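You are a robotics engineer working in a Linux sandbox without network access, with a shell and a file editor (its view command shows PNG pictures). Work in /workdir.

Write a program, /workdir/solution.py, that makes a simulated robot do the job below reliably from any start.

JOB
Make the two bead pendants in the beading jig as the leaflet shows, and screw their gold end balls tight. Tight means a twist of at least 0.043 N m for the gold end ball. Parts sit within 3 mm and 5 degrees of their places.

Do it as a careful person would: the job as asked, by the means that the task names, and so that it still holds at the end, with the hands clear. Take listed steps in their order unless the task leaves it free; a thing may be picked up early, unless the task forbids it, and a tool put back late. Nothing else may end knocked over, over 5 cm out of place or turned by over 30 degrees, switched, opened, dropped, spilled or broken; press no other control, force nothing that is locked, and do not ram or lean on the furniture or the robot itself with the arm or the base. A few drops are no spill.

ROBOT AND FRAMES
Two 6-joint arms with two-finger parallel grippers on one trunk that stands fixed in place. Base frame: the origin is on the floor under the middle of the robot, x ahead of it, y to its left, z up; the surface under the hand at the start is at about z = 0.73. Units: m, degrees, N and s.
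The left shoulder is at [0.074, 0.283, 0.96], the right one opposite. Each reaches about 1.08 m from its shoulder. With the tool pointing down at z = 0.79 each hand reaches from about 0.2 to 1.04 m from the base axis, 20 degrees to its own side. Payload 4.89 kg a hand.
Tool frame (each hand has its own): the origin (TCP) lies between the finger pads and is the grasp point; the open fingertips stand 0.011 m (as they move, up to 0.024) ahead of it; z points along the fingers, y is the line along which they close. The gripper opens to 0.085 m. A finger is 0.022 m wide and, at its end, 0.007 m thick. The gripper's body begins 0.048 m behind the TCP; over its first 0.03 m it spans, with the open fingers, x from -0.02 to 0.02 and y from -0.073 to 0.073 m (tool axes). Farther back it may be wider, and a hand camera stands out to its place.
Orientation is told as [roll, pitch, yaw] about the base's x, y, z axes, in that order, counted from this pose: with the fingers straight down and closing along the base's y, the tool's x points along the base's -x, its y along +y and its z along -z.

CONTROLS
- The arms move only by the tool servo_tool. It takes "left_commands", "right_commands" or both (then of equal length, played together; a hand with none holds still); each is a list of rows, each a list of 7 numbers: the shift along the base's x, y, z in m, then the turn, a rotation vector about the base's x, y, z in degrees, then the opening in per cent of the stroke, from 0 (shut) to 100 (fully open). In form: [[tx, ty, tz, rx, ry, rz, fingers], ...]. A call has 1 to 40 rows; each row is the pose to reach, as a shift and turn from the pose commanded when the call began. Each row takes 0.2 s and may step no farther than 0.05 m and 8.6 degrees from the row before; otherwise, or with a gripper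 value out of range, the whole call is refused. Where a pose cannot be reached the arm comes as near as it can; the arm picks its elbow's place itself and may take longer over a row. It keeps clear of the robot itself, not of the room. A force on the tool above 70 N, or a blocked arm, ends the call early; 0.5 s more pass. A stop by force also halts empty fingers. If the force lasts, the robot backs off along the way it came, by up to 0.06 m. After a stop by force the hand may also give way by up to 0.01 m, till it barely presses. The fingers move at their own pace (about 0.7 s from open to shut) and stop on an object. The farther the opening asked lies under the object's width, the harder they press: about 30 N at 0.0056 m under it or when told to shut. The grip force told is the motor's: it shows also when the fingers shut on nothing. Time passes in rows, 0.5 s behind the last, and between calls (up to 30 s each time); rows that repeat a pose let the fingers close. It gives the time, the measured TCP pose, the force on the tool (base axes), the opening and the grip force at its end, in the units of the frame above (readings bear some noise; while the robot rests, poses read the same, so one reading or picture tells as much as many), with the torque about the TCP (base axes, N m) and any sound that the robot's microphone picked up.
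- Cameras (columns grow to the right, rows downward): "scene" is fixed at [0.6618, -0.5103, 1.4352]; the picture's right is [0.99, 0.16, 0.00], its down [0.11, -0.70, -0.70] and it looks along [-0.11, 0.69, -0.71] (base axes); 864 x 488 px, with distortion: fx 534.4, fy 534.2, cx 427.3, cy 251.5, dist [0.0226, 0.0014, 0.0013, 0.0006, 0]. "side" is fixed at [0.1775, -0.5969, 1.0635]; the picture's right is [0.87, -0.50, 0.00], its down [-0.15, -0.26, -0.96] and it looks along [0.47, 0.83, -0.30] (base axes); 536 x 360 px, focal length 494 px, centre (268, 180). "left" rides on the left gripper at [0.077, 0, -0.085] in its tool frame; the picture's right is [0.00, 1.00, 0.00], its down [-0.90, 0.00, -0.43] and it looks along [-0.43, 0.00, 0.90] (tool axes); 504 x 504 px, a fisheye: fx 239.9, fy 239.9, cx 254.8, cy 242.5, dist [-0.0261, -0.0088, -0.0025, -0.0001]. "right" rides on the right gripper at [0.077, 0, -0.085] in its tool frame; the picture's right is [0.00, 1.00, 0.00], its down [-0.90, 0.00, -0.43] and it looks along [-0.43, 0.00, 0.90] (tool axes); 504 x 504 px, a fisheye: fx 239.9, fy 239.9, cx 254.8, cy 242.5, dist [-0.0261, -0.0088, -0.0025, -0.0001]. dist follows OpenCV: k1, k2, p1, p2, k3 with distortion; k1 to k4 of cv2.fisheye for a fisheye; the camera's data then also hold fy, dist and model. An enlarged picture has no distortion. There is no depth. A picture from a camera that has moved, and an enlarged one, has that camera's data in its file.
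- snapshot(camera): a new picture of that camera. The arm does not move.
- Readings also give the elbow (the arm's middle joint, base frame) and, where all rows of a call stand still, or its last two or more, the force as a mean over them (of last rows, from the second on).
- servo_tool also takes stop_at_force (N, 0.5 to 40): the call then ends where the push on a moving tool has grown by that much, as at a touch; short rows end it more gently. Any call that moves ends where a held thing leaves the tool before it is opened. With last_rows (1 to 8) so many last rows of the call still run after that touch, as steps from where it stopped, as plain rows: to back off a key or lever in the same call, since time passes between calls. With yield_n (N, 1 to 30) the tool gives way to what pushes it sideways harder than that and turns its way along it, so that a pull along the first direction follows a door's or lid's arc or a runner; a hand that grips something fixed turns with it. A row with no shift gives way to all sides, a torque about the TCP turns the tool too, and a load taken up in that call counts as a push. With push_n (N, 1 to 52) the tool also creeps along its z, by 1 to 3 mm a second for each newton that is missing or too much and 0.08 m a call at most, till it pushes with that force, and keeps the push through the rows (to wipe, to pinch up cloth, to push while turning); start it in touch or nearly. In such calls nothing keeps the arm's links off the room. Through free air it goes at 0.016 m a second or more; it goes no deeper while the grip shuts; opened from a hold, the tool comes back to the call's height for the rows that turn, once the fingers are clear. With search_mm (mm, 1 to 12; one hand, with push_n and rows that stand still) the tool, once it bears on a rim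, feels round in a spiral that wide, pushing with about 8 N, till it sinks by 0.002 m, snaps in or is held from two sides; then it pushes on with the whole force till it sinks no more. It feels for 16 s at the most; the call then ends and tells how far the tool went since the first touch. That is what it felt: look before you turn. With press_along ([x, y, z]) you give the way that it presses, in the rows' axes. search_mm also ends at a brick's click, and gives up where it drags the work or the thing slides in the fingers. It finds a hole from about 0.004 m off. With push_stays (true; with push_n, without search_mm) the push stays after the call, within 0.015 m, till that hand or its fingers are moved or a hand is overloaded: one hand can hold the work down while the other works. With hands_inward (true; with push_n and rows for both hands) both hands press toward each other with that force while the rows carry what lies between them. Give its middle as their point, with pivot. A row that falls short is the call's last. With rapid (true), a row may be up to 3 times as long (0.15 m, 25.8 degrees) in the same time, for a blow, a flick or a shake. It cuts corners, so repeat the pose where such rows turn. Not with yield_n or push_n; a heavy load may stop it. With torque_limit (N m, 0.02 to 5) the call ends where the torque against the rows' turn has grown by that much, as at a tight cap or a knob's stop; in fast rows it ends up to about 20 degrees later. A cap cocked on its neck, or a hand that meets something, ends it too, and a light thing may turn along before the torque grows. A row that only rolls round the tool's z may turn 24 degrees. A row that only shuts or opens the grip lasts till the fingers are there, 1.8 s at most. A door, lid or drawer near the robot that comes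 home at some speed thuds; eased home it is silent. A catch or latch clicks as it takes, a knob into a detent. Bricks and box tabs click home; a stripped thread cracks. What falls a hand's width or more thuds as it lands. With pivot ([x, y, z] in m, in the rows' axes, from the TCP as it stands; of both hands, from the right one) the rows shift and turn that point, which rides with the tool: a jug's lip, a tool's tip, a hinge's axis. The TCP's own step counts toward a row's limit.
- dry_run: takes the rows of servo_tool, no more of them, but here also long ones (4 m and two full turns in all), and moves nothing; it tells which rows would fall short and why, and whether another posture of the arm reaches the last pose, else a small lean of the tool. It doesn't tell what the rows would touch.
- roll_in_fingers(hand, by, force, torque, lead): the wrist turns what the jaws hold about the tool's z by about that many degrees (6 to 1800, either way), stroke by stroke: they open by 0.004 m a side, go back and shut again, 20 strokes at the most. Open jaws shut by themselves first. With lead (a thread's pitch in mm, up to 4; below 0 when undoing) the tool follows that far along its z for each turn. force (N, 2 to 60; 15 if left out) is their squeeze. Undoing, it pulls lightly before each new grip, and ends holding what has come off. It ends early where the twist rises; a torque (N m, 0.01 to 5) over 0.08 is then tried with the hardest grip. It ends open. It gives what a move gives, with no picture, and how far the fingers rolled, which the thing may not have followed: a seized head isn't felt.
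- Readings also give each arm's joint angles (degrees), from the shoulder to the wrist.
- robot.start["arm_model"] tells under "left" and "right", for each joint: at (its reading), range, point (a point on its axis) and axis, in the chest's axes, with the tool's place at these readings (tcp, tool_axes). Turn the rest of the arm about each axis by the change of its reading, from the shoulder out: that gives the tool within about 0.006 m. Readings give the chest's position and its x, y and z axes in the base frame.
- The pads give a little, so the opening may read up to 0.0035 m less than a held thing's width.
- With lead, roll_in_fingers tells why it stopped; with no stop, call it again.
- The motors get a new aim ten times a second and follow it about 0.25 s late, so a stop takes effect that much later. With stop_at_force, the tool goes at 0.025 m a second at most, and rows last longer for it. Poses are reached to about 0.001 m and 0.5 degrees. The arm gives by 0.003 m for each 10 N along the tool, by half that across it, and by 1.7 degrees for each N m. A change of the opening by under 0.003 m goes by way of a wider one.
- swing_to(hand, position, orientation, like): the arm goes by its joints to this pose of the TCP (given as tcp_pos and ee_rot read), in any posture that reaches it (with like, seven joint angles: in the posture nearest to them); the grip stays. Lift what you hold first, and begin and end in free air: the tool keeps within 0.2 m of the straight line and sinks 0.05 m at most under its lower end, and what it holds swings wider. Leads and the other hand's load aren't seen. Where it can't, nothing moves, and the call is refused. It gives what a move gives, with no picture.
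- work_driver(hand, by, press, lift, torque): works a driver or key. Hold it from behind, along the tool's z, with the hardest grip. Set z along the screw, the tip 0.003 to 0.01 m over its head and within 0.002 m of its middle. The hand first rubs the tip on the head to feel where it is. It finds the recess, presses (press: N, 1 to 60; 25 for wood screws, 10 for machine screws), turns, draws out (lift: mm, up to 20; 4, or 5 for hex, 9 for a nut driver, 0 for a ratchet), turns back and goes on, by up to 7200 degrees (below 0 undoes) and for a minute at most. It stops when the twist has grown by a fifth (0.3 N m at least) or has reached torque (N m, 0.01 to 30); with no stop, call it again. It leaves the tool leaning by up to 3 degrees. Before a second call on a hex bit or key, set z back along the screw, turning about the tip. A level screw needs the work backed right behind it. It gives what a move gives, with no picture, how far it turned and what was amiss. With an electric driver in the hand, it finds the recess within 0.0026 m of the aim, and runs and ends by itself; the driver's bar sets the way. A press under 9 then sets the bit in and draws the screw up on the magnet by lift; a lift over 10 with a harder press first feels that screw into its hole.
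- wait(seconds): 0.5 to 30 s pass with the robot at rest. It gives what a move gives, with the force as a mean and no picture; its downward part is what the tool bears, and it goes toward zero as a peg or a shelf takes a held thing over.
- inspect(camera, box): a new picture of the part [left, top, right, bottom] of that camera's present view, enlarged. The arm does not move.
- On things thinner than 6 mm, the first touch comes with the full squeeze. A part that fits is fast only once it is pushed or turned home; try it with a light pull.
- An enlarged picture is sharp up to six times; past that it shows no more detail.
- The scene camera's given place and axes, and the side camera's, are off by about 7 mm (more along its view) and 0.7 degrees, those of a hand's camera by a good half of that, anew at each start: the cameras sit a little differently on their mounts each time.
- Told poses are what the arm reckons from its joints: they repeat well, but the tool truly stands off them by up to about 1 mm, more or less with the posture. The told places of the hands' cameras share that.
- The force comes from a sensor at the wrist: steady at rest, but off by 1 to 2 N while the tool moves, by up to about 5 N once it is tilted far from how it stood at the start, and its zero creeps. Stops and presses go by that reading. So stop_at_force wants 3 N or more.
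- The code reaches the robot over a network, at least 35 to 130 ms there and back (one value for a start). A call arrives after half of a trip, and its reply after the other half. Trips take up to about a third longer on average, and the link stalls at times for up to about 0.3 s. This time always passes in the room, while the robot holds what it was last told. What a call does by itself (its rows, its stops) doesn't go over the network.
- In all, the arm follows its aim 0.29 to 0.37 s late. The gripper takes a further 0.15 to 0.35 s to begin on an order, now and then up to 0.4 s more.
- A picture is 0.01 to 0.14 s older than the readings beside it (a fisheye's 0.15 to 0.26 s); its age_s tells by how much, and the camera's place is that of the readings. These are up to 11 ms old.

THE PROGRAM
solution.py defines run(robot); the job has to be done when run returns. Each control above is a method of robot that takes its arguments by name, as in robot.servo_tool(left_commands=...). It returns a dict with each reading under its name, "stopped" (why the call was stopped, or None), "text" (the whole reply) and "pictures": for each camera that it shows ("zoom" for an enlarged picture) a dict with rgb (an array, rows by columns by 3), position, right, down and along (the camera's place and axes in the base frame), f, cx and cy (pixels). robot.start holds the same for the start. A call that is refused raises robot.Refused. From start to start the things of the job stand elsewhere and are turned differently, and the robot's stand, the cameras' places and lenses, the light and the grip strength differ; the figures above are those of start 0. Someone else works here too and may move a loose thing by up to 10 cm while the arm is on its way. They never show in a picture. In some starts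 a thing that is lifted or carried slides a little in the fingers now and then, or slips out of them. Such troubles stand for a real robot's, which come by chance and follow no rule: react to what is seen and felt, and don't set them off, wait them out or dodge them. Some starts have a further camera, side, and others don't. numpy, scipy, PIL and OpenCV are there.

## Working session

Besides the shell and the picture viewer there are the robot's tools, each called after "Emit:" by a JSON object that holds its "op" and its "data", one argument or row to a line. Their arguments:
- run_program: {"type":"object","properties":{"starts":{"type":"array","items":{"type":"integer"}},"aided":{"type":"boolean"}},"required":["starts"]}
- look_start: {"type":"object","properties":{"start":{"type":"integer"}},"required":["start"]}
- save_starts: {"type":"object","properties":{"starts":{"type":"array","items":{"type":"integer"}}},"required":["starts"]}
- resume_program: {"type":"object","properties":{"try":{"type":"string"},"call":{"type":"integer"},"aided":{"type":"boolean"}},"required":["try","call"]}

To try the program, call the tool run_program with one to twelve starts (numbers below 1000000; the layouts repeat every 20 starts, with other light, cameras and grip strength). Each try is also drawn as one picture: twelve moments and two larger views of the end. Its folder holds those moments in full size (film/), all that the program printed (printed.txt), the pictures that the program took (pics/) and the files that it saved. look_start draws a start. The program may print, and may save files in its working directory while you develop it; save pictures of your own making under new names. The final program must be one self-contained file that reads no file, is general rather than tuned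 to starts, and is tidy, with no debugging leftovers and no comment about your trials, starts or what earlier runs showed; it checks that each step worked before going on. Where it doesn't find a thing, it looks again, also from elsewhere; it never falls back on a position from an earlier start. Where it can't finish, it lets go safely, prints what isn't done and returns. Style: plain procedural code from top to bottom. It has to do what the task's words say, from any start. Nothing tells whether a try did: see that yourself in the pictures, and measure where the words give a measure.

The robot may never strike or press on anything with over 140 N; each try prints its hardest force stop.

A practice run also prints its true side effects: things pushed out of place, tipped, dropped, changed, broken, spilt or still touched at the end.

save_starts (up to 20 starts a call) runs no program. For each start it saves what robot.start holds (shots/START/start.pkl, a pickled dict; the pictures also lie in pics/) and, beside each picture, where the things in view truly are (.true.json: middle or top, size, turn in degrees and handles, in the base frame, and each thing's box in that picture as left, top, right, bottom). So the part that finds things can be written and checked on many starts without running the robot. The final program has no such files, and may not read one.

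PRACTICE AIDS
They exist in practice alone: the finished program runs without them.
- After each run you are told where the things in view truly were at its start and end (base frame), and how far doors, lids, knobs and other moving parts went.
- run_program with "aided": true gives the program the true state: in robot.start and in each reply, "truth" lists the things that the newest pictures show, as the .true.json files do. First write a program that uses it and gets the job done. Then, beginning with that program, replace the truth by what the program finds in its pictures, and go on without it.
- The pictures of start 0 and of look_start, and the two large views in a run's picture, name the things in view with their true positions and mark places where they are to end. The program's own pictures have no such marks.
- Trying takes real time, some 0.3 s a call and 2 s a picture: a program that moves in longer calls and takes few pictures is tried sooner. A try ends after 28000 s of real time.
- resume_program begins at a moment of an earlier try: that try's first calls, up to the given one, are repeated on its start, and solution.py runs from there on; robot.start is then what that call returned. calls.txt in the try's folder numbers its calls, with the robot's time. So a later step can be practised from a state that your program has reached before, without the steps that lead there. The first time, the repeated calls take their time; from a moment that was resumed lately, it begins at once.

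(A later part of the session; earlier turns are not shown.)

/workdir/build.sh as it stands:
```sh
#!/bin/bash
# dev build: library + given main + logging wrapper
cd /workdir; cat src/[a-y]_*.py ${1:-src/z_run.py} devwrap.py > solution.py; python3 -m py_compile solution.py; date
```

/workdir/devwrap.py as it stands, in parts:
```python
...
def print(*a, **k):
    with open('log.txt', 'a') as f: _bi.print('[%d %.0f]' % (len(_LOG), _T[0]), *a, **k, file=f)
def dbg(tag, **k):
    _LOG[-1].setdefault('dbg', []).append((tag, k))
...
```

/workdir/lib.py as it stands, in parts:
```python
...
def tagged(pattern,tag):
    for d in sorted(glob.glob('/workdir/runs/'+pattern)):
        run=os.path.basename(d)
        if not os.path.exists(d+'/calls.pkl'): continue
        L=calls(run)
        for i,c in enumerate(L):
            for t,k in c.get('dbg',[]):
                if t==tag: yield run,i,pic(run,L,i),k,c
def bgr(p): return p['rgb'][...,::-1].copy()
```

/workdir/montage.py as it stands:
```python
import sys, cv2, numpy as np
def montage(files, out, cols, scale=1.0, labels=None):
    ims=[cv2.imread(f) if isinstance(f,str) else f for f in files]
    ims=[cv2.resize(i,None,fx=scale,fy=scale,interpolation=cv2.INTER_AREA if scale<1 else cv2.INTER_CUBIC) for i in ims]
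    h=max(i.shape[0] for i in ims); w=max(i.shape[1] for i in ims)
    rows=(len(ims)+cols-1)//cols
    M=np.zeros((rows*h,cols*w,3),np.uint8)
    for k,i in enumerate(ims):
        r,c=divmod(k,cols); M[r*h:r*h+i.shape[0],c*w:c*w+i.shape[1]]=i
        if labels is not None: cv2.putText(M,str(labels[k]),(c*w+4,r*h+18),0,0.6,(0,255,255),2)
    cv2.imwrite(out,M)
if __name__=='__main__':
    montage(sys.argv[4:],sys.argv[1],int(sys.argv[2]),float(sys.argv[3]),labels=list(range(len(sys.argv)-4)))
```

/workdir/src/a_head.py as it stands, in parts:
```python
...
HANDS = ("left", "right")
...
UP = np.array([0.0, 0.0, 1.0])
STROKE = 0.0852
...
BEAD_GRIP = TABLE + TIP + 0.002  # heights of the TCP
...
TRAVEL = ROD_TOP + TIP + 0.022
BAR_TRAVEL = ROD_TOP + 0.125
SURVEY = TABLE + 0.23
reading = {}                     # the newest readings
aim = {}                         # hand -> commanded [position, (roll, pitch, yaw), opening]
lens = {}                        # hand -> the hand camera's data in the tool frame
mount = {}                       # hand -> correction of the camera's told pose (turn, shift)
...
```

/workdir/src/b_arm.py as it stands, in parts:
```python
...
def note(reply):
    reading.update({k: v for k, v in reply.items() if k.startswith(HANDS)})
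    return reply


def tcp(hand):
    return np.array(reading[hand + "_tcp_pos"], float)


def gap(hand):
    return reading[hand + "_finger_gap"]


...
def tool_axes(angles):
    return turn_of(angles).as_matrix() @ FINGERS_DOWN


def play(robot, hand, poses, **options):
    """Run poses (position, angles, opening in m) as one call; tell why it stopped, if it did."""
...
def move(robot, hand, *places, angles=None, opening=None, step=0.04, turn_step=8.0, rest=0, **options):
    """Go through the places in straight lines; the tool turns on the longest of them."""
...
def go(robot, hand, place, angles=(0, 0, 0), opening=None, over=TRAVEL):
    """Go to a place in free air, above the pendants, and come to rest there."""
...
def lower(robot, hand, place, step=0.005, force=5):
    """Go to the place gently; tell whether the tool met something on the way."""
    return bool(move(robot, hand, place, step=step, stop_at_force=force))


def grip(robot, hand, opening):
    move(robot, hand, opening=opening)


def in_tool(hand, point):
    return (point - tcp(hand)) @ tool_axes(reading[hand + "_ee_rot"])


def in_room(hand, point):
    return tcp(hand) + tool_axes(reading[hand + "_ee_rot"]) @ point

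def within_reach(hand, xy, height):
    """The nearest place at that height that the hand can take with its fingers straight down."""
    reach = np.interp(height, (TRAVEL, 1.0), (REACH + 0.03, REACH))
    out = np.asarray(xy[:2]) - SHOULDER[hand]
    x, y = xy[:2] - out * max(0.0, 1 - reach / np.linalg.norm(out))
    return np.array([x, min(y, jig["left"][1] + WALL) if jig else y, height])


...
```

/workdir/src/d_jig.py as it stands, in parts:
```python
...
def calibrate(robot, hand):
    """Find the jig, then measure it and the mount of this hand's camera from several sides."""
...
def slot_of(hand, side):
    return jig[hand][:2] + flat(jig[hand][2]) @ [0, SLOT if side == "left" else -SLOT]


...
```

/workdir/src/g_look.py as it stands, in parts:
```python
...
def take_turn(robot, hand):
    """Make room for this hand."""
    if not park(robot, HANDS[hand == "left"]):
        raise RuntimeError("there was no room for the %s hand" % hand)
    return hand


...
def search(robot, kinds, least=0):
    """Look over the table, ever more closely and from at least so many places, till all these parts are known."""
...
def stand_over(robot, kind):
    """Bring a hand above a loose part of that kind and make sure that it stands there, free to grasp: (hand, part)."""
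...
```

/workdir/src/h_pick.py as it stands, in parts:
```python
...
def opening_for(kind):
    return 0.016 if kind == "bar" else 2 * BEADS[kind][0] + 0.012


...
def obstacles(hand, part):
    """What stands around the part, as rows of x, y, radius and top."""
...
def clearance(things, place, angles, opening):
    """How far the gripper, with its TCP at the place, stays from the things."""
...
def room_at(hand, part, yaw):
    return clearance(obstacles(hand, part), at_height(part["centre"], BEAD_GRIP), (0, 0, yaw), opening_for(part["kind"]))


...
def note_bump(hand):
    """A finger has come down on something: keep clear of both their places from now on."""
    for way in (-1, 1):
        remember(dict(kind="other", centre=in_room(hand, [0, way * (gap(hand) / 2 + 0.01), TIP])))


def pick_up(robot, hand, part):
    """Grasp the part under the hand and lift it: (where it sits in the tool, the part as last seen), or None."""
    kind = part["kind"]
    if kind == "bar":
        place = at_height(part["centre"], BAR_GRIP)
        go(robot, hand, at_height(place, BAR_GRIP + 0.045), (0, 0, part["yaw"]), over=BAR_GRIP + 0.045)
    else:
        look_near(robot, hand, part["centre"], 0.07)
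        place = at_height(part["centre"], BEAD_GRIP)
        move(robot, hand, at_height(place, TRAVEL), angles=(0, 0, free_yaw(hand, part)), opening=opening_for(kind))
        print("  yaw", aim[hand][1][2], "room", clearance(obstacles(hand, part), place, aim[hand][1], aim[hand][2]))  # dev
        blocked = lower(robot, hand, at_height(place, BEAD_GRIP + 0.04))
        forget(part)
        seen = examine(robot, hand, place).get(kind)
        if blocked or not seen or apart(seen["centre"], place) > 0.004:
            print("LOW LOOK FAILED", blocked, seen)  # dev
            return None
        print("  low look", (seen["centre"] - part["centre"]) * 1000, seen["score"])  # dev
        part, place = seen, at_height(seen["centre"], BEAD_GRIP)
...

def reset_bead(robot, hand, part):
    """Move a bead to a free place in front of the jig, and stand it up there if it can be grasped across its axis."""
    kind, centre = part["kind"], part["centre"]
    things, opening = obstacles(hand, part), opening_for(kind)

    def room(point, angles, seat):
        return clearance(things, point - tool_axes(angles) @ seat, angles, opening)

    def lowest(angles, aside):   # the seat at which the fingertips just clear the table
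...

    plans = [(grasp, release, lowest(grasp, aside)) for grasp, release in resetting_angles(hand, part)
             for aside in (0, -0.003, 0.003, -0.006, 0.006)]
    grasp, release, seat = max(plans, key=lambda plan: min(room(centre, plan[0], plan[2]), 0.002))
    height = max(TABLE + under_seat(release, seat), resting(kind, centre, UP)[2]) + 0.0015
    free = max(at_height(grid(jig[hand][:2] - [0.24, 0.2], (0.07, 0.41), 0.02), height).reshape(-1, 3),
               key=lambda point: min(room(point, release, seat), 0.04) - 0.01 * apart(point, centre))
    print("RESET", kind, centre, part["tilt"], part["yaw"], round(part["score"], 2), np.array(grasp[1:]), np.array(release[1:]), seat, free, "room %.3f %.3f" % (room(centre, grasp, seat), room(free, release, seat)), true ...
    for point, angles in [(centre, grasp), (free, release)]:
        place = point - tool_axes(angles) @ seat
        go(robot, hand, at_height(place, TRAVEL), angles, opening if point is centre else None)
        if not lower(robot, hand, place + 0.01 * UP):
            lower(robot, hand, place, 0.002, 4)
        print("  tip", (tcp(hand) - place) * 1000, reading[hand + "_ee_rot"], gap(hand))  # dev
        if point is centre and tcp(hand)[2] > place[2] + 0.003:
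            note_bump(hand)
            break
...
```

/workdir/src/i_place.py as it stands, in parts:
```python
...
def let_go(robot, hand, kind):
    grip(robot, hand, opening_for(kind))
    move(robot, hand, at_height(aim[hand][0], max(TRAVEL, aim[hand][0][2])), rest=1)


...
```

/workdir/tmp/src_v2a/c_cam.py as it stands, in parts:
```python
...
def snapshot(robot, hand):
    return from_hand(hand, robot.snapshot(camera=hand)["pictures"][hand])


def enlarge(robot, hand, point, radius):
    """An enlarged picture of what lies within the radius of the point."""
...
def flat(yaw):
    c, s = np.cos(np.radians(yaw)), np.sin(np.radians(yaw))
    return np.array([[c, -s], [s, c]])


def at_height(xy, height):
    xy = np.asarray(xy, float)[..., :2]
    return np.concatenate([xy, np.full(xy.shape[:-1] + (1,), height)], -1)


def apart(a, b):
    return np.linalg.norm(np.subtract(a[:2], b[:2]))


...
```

```bash
cd /workdir && python3 - <<'EOF'
p='/workdir/src/h_pick.py'; s=open(p).read()
i=s.index('    for point, angles in [(centre, grasp), (free, release)]:')
s=s[:i]+'''    grip(robot, hand, opening)
    if reach_down(robot, hand, centre, grasp, seat):
        grip(robot, hand, 0)
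        if gap(hand) > 0.006:
            reach_down(robot, hand, free, release, seat)
            part["centre"] = free
    else:
        note_bump(hand)
    let_go(robot, hand, kind)
'''
s=s.replace('''def reset_bead(robot''','''def reach_down(robot, hand, point, angles, seat):
    """Bring that point of the tool down to the point, from straight above; tell whether it got there."""
    place = point - tool_axes(angles) @ seat
    go(robot, hand, at_height(place, TRAVEL), angles)
    if not lower(robot, hand, place + 0.01 * UP):
        lower(robot, hand, place, 0.002, 4)
    print("  tip", (tcp(hand) - place) * 1000, reading[hand + "_ee_rot"], gap(hand))  # dev
    return tcp(hand)[2] < place[2] + 0.003


def reset_bead(robot''')
s=s.replace('''    return clearance(obstacles(hand, part), at_height(part["centre"], BEAD_GRIP), (0, 0, yaw), opening_for(part["kind"]))
''','''    place = at_height(part["centre"], BEAD_GRIP)
    return clearance(obstacles(hand, part), place, (0, 0, yaw), opening_for(part["kind"]))
''')
open(p,'w').write(s)
EOF
cat > tmp/z_bar.py <<'EOF'


def start_up(robot):
    note(robot.start)
    for hand in HANDS:
        aim[hand] = [tcp(hand), np.array(reading[hand + "_ee_rot"], float), gap(hand)]
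        picture, axes = robot.start["pictures"][hand], tool_axes(reading[hand + "_ee_rot"])
        lens[hand] = dict(picture, position=in_tool(hand, picture["position"]),
                          **{k: picture[k] @ axes for k in ("right", "down", "along")})
        mount[hand] = np.zeros(6)


def run(robot):
    start_up(robot)
    rng = np.random.default_rng(int(tcp("left")[0] * 1e4 + robot.start["pictures"]["left"]["rgb"].sum()))
    calibrate(robot, take_turn(robot, "left"))
    search(robot, ["bar", "bar"], least=1)
    for side in ("left", "right"):
        hand, part = stand_over(robot, "bar")
        seat, part = pick_up(robot, hand, part)
        a0 = aim[hand][0]
        way = [a0, at_height(a0, BAR_TRAVEL), at_height(slot_of(hand, side), BAR_TRAVEL)]
        u = rng.uniform(0, 1)
        if u < 0.25:
            move(robot, hand, way[0] + (way[1] - way[0]) * rng.uniform(0.3, 1))
            grip(robot, hand, 0.016)
        else:
            move(robot, hand, way[1])
            a, b = way[1:]
            n = max(4, int(np.ceil(apart(a, b) / 0.04))); k0 = int(rng.integers(1, n))
            play(robot, hand, [(a + (b - a) * k / n, aim[hand][1], 0 if k < k0 else 0.016) for k in range(1, n + 1)])
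        robot.wait(seconds=1.5)
        here = tcp(hand)
        go(robot, hand, within_reach(hand, here, SURVEY), opening=STROKE)
        snapshot(robot, hand); dbg("barsurvey")
        T = [t for t in robot.truth if t["name"] == "pendant bar"]
        print("DROPPED", round(u, 2), here, T)
        for t in T:
            if t["tilt"] > 10 and t["centre"][2] > 0.7:
                c = np.array(t["centre"])
                enlarge(robot, hand, c, 0.08); dbg("lying", t=t)
                for yaw in (-60, 0, 60):
                    go(robot, hand, within_reach(hand, c[:2] - flat(yaw) @ [0.04, 0], TRAVEL + 0.02), (0, 0, yaw), STROKE)
                    enlarge(robot, hand, c, 0.07); dbg("lying", t=t)
EOF
./build.sh tmp/z_bar.py
```

```text
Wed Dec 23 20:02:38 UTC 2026
```

Emit:
{"op": "run_program", "data": {
  "starts": [60,61,62,63,54,55],
  "aided": true
}}

```text
start 60: the program ran to its end; ended at 90 s after 71 calls; force stops 0; side effects: none; picture: runs/025_start60/film.png
truly, at the start (base frame, m): pendant bar middle [0.568, 0.293, 0.783], turned -68.0 degrees; silver spacer bead middle [0.476, -0.187, 0.735], turned -58.0 degrees; teal barrel bead middle [0.503, 0.104, 0.737], turned -83.0 degrees; cream round bead middle [0.685, -0.174, 0.739], turned -122.0 degrees; teal barrel bead middle [0.741, -0.01, 0.737], turned 67.0 degrees; silver spacer bead middle [0.525, -0.137, 0.735], turned -70.0 degrees; pendant bar middle [0.586, 0.248, 0.783], turned -68.0 degrees; black drum bead middle [0.549, -0.068, 0.736], turned -148.0 degrees; orange round bead middle [0.707, 0.177, 0.738], turned -69.0 degrees; red melon bead middle [0.66, 0.317, 0.739], turned 92.0 degrees; blue barrel bead middle [0.67, -0.044, 0.739], turned 106.0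 degrees; gold end ball middle [0.549, 0.119, 0.737], turned -76.0 degrees; gold end ball middle [0.453, -0.105, 0.737], turned 60.0 degrees; findings block middle [0.577, 0.27, 0.741], turned -68.0 degrees; green round bead middle [0.613, -0.099, 0.738], turned -90.0 degrees; copper sheet middle [0.568, -0.283, 0.747], turned -90.0 degrees
truly, at the end (base frame, m): pendant bar middle [0.494, 0.253, 0.735], turned 65.0 degrees; silver spacer bead middle [0.476, -0.187, 0.735], turned -58.0 degrees; teal barrel bead middle [0.503, 0.104, 0.737], turned -83.0 degrees; cream round bead middle [0.685, -0.174, 0.739], turned -122.0 degrees; teal barrel bead middle [0.741, -0.01, 0.737], turned 67.0 degrees; silver spacer bead middle [0.525, -0.137, 0.735], turned -70.0 degrees; pendant bar middle [0.533, 0.186, 0.736], turned -65.0 degrees; black drum bead middle [0.549, -0.068, 0.736], turned -148.0 degrees; orange round bead middle [0.707, 0.177, 0.738], turned -69.0 degrees; red melon bead middle [0.66, 0.317, 0.739], turned 92.0 degrees; blue barrel bead middle [0.67, -0.044, 0.739], turned 106.0 degrees; gold end ball middle [0.549, 0.119, 0.737], turned -76.0 degrees; gold end ball middle [0.453, -0.105, 0.737], turned 60.0 degrees; purple barrel bead middle [0.543, 0.168, 0.737], turned -90.0 degrees; findings block middle [0.577, 0.27, 0.741], turned -68.0 degrees; brass thumb nut middle [0.543, -0.463, 0.738], turned -90.0 degrees

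start 61: the program ran to its end; ended at 69 s after 58 calls; force stops 0; side effects: none; picture: runs/025_start61/film.png
truly, at the start (base frame, m): pendant bar middle [0.684, 0.339, 0.783], turned -103.0 degrees; silver spacer bead middle [0.555, 0.05, 0.735], turned 33.0 degrees; teal barrel bead middle [0.631, 0.219, 0.737], turned 61.0 degrees; cream round bead middle [0.538, -0.03, 0.739], turned -143.0 degrees; teal barrel bead middle [0.403, 0.234, 0.737], turned -13.0 degrees; silver spacer bead middle [0.506, 0.059, 0.735], turned -74.0 degrees; pendant bar middle [0.673, 0.292, 0.783], turned -103.0 degrees; black drum bead middle [0.567, -0.179, 0.736], turned -130.0 degrees; orange round bead middle [0.513, 0.016, 0.738], turned 10.0 degrees; red melon bead middle [0.479, -0.038, 0.739], turned -165.0 degrees; blue barrel bead middle [0.639, -0.158, 0.739], turned -127.0 degrees; gold end ball middle [0.614, -0.037, 0.737], turned -92.0 degrees; gold end ball middle [0.592, 0.153, 0.737], turned -88.0 degrees; findings block middle [0.678, 0.315, 0.741], turned -103.0 degrees; bead pattern card middle [0.838, 0.482, 0.856], turned -99.0 degrees; green round bead middle [0.613, -0.099, 0.738], turned -90.0 degrees
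truly, at the end (base frame, m): pendant bar middle [0.684, 0.339, 0.783], turned -103.0 degrees; silver spacer bead middle [0.555, 0.05, 0.735], turned 33.0 degrees; teal barrel bead middle [0.631, 0.219, 0.737], turned 61.0 degrees; cream round bead middle [0.538, -0.03, 0.739], turned -143.0 degrees; teal barrel bead middle [0.403, 0.234, 0.737], turned -13.0 degrees; silver spacer bead middle [0.506, 0.059, 0.735], turned -74.0 degrees; pendant bar middle [0.638, 0.268, 0.736], turned -159.0 degrees; black drum bead middle [0.567, -0.179, 0.736], turned -130.0 degrees; orange round bead middle [0.513, 0.016, 0.738], turned 10.0 degrees; red melon bead middle [0.479, -0.038, 0.739], turned -165.0 degrees; blue barrel bead middle [0.639, -0.158, 0.739], turned -127.0 degrees; gold end ball middle [0.614, -0.037, 0.737], turned -92.0 degrees; gold end ball middle [0.592, 0.153, 0.737], turned -88.0 degrees; findings block middle [0.678, 0.315, 0.741], turned -103.0 degrees; purple barrel bead middle [0.543, 0.168, 0.737], turned -90.0 degrees; brass thumb nut middle [0.543, -0.463, 0.738], turned -90.0 degrees

start 62: the program ran to its end; ended at 88 s after 72 calls; force stops 0; side effects: none; picture: runs/025_start62/film.png
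truly, at the start (base frame, m): pendant bar middle [0.776, 0.302, 0.783], turned -82.0 degrees; silver spacer bead middle [0.489, -0.085, 0.735], turned -52.0 degrees; teal barrel bead middle [0.72, 0.38, 0.737], turned 96.0 degrees; cream round bead middle [0.636, -0.044, 0.739], turned 50.0 degrees; teal barrel bead middle [0.633, 0.347, 0.737], turned 31.0 degrees; silver spacer bead middle [0.576, 0.014, 0.735], turned -19.0 degrees; pendant bar middle [0.783, 0.255, 0.783], turned -82.0 degrees; black drum bead middle [0.651, 0.247, 0.736], turned 138.0 degrees; orange round bead middle [0.821, 0.139, 0.738], turned -120.0 degrees; red melon bead middle [0.704, 0.267, 0.739], turned -91.0 degrees; blue barrel bead middle [0.752, -0.021, 0.739], turned -138.0 degrees; gold end ball middle [0.806, 0.058, 0.737], turned -77.0 degrees; gold end ball middle [0.632, 0.107, 0.737], turned -93.0 degrees; green round bead middle [0.713, -0.099, 0.738], turned -90.0 degrees; copper sheet middle [0.668, -0.283, 0.747], turned -90.0 degrees; purple barrel bead middle [0.643, 0.168, 0.737], turned -90.0 degrees
truly, at the end (base frame, m): pendant bar middle [0.662, 0.126, 0.735], turned 56.0 degrees; silver spacer bead middle [0.489, -0.085, 0.735], turned -52.0 degrees; teal barrel bead middle [0.72, 0.38, 0.737], turned 96.0 degrees; cream round bead middle [0.636, -0.044, 0.739], turned 50.0 degrees; teal barrel bead middle [0.633, 0.347, 0.737], turned 31.0 degrees; silver spacer bead middle [0.576, 0.014, 0.735], turned -19.0 degrees; pendant bar middle [0.77, 0.181, 0.735], turned -158.0 degrees; black drum bead middle [0.651, 0.247, 0.736], turned 138.0 degrees; orange round bead middle [0.821, 0.139, 0.738], turned -120.0 degrees; red melon bead middle [0.704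, 0.267, 0.739], turned -91.0 degrees; blue barrel bead middle [0.752, -0.021, 0.739], turned -138.0 degrees; gold end ball middle [0.806, 0.058, 0.737], turned -77.0 degrees; gold end ball middle [0.632, 0.107, 0.737], turned -93.0 degrees; purple barrel bead middle [0.643, 0.168, 0.737], turned -90.0 degrees; findings block middle [0.78, 0.278, 0.741], turned -82.0 degrees; pendant leaflet middle [0.966, 0.037, 0.863], turned -94.0 degrees

start 63: the program ran to its end; ended at 90 s after 72 calls; force stops 0; side effects: none; picture: runs/025_start63/film.png
truly, at the start (base frame, m): pendant bar middle [0.558, 0.267, 0.783], turned -55.0 degrees; silver spacer bead middle [0.572, 0.093, 0.735], turned -90.0 degrees; teal barrel bead middle [0.737, 0.329, 0.737], turned -88.0 degrees; cream round bead middle [0.726, 0.188, 0.739], turned 136.0 degrees; teal barrel bead middle [0.58, 0.015, 0.737], turned -141.0 degrees; silver spacer bead middle [0.531, -0.046, 0.735], turned -142.0 degrees; pendant bar middle [0.585, 0.228, 0.783], turned -55.0 degrees; black drum bead middle [0.547, -0.105, 0.736], turned -28.0 degrees; orange round bead middle [0.481, 0.239, 0.738], turned -25.0 degrees; red melon bead middle [0.719, 0.113, 0.739], turned -22.0 degrees; blue barrel bead middle [0.439, -0.067, 0.739], turned 159.0 degrees; gold end ball middle [0.511, 0.045, 0.737], turned 112.0 degrees; gold end ball middle [0.691, -0.011, 0.737], turned -127.0 degrees; bead pattern card middle [0.809, 0.474, 0.856], turned -74.0 degrees; green round bead middle [0.613, -0.099, 0.738], turned -90.0 degrees; findings block middle [0.571, 0.247, 0.741], turned -55.0 degrees
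truly, at the end (base frame, m): pendant bar middle [0.672, 0.123, 0.753], turned -60.0 degrees; silver spacer bead middle [0.572, 0.093, 0.735], turned -90.0 degrees; teal barrel bead middle [0.737, 0.329, 0.737], turned -88.0 degrees; cream round bead middle [0.726, 0.188, 0.739], turned 136.0 degrees; teal barrel bead middle [0.58, 0.015, 0.737], turned -141.0 degrees; silver spacer bead middle [0.531, -0.046, 0.735], turned -142.0 degrees; pendant bar middle [0.618, 0.175, 0.761], turned -59.0 degrees; black drum bead middle [0.547, -0.105, 0.736], turned -28.0 degrees; orange round bead middle [0.481, 0.239, 0.738], turned -25.0 degrees; red melon bead middle [0.719, 0.113, 0.739], turned -22.0 degrees; blue barrel bead middle [0.439, -0.067, 0.739], turned 159.0 degrees; gold end ball middle [0.511, 0.045, 0.737], turned 112.0 degrees; gold end ball middle [0.691, -0.011, 0.737], turned -127.0 degrees; purple barrel bead middle [0.543, 0.168, 0.737], turned -90.0 degrees; findings block middle [0.571, 0.247, 0.741], turned -55.0 degrees; pendant leaflet middle [0.874, 0.115, 0.863], turned -92.0 degrees

start 54: the program ran to its end; ended at 65 s after 51 calls; force stops 0; side effects: none; picture: runs/025_start54/film.png
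truly, at the start (base frame, m): pendant bar middle [0.81, 0.28, 0.783], turned -104.0 degrees; silver spacer bead middle [0.843, -0.03, 0.735], turned 88.0 degrees; teal barrel bead middle [0.778, 0.427, 0.737], turned -170.0 degrees; cream round bead middle [0.658, -0.057, 0.739], turned 83.0 degrees; teal barrel bead middle [0.634, 0.12, 0.737], turned -19.0 degrees; silver spacer bead middle [0.799, -0.081, 0.735], turned 142.0 degrees; pendant bar middle [0.798, 0.234, 0.783], turned -104.0 degrees; black drum bead middle [0.833, -0.192, 0.736], turned -87.0 degrees; orange round bead middle [0.671, 0.276, 0.738], turned -83.0 degrees; red melon bead middle [0.593, 0.333, 0.739], turned 122.0 degrees; blue barrel bead middle [0.837, 0.083, 0.739], turned 130.0 degrees; gold end ball middle [0.662, 0.203, 0.737], turned -36.0 degrees; gold end ball middle [0.684, -0.146, 0.737], turned 37.0 degrees; green round bead middle [0.713, -0.098, 0.738], turned -90.0 degrees; copper sheet middle [0.668, -0.283, 0.747], turned -90.0 degrees; guide plate middle [0.768, -0.283, 0.751], turned -90.0 degrees
truly, at the end (base frame, m): pendant bar middle [0.81, 0.281, 0.783], turned -104.0 degrees; silver spacer bead middle [0.843, -0.03, 0.735], turned 88.0 degrees; teal barrel bead middle [0.778, 0.427, 0.737], turned -170.0 degrees; cream round bead middle [0.658, -0.057, 0.739], turned 83.0 degrees; teal barrel bead middle [0.634, 0.12, 0.737], turned -19.0 degrees; silver spacer bead middle [0.799, -0.081, 0.735], turned 142.0 degrees; pendant bar middle [0.799, 0.233, 0.783], turned -99.0 degrees; black drum bead middle [0.833, -0.192, 0.736], turned -87.0 degrees; orange round bead middle [0.671, 0.276, 0.738], turned -83.0 degrees; red melon bead middle [0.593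, 0.333, 0.739], turned 122.0 degrees; blue barrel bead middle [0.837, 0.083, 0.739], turned 130.0 degrees; gold end ball middle [0.662, 0.203, 0.737], turned -36.0 degrees; gold end ball middle [0.684, -0.146, 0.737], turned 37.0 degrees; findings block middle [0.804, 0.257, 0.741], turned -104.0 degrees; pendant leaflet middle [0.982, 0.097, 0.863], turned -90.0 degrees; purple barrel bead middle [0.643, 0.169, 0.737], turned -90.0 degrees

start 55: the program ran to its end; ended at 91 s after 72 calls; force stops 0; side effects: none; picture: runs/025_start55/film.png
truly, at the start (base frame, m): pendant bar middle [0.822, 0.284, 0.783], turned -116.0 degrees; silver spacer bead middle [0.577, 0.007, 0.735], turned 151.0 degrees; teal barrel bead middle [0.561, 0.302, 0.737], turned 82.0 degrees; cream round bead middle [0.542, 0.049, 0.739], turned 123.0 degrees; teal barrel bead middle [0.618, 0.274, 0.737], turned 113.0 degrees; silver spacer bead middle [0.548, -0.048, 0.735], turned 106.0 degrees; pendant bar middle [0.801, 0.24, 0.783], turned -116.0 degrees; black drum bead middle [0.813, 0.048, 0.736], turned 18.0 degrees; orange round bead middle [0.636, 0.233, 0.738], turned -160.0 degrees; red melon bead middle [0.453, 0.129, 0.739], turned 179.0 degrees; blue barrel bead middle [0.786, -0.025, 0.739], turned 80.0 degrees; gold end ball middle [0.753, 0.365, 0.737], turned 156.0 degrees; gold end ball middle [0.653, -0.011, 0.737], turned -52.0 degrees; green round bead middle [0.713, -0.099, 0.738], turned -90.0 degrees; copper sheet middle [0.668, -0.283, 0.747], turned -90.0 degrees; plate rest middle [0.718, -0.283, 0.738], turned -90.0 degrees
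truly, at the end (base frame, m): pendant bar middle [0.877, 0.222, 0.736], turned 14.0 degrees; silver spacer bead middle [0.577, 0.007, 0.735], turned 151.0 degrees; teal barrel bead middle [0.561, 0.302, 0.737], turned 82.0 degrees; cream round bead middle [0.542, 0.049, 0.739], turned 123.0 degrees; teal barrel bead middle [0.618, 0.274, 0.737], turned 113.0 degrees; silver spacer bead middle [0.548, -0.048, 0.735], turned 106.0 degrees; pendant bar middle [0.823, 0.145, 0.735], turned -113.0 degrees; black drum bead middle [0.813, 0.048, 0.736], turned 18.0 degrees; orange round bead middle [0.636, 0.233, 0.738], turned -160.0 degrees; red melon bead middle [0.453, 0.129, 0.739], turned 179.0 degrees; blue barrel bead middle [0.786, -0.025, 0.739], turned 80.0 degrees; gold end ball middle [0.753, 0.365, 0.737], turned 156.0 degrees; gold end ball middle [0.653, -0.011, 0.737], turned -52.0 degrees; pendant leaflet middle [0.98, 0.109, 0.863], turned -92.0 degrees; findings block middle [0.812, 0.262, 0.741], turned -116.0 degrees; purple barrel bead middle [0.643, 0.168, 0.737], turned -90.0 degrees
```

```bash
cd /workdir && cat > ev12.py <<'EOF'
from lib import *
ims=[];lab=[];seen=set()
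rows=list(tagged('025_*','lying'))
for n in range(0,len(rows),4):
    run,i,p,k,c=rows[n]; t=k['t']
    key=(run,tuple(t['centre']))
    if key in seen: continue
    seen.add(key); print(run,t)
    for m in (0,2):
        ims.append(cv2.resize(bgr(rows[n+m][2]),(300,300),interpolation=cv2.INTER_AREA)); lab.append(f"{run[-2:]} {t['tilt']} {t['yaw']}")
montage(ims,'tmp/m1.png',6,1,lab)
EOF
python3 ev12.py
```

```text
025_start55 {'name': 'pendant bar', 'centre': [0.877, 0.222, 0.736], 'size': [0.016, 0.016, 0.09], 'yaw': 14.0, 'tilt': 95, 'foot_top_z': [0.721, 0.75]}
025_start55 {'name': 'pendant bar', 'centre': [0.823, 0.145, 0.735], 'size': [0.016, 0.016, 0.09], 'yaw': -113.0, 'tilt': 95, 'foot_top_z': [0.723, 0.748]}
025_start60 {'name': 'pendant bar', 'centre': [0.533, 0.186, 0.736], 'size': [0.016, 0.016, 0.09], 'yaw': -65.0, 'tilt': 95, 'foot_top_z': [0.721, 0.75]}
025_start60 {'name': 'pendant bar', 'centre': [0.494, 0.253, 0.735], 'size': [0.016, 0.016, 0.09], 'yaw': 65.0, 'tilt': 95, 'foot_top_z': [0.723, 0.748]}
025_start61 {'name': 'pendant bar', 'centre': [0.638, 0.268, 0.736], 'size': [0.016, 0.016, 0.09], 'yaw': -159.0, 'tilt': 95, 'foot_top_z': [0.721, 0.75]}
025_start62 {'name': 'pendant bar', 'centre': [0.77, 0.181, 0.735], 'size': [0.016, 0.016, 0.09], 'yaw': -158.0, 'tilt': 95, 'foot_top_z': [0.723, 0.748]}
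025_start62 {'name': 'pendant bar', 'centre': [0.662, 0.126, 0.735], 'size': [0.016, 0.016, 0.09], 'yaw': 56.0, 'tilt': 95, 'foot_top_z': [0.723, 0.748]}
025_start63 {'name': 'pendant bar', 'centre': [0.618, 0.175, 0.761], 'size': [0.016, 0.016, 0.09], 'yaw': -59.0, 'tilt': 88, 'foot_top_z': [0.751, 0.771]}
025_start63 {'name': 'pendant bar', 'centre': [0.672, 0.123, 0.753], 'size': [0.016, 0.016, 0.09], 'yaw': -60.0, 'tilt': 120, 'foot_top_z': [0.723, 0.783]}
```

View /workdir/tmp/m1.png

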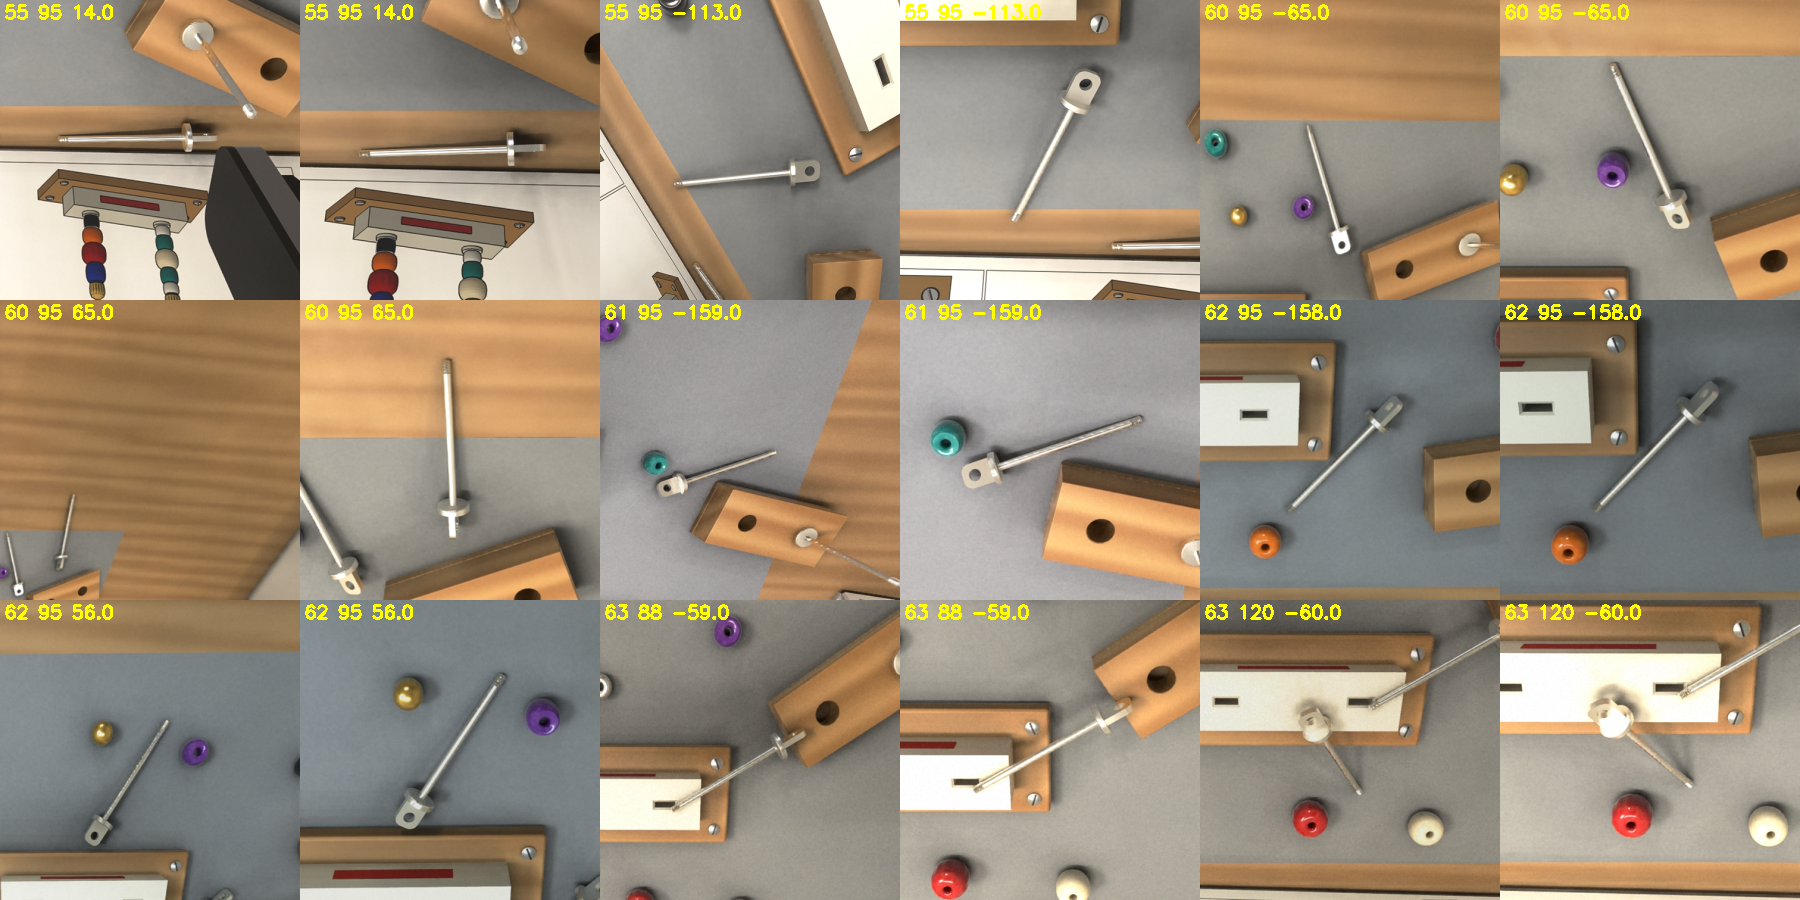

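```bash
cd /workdir && cp -r src tmp/src_v2b && ./build.sh
```

```text
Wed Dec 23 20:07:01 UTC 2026
```

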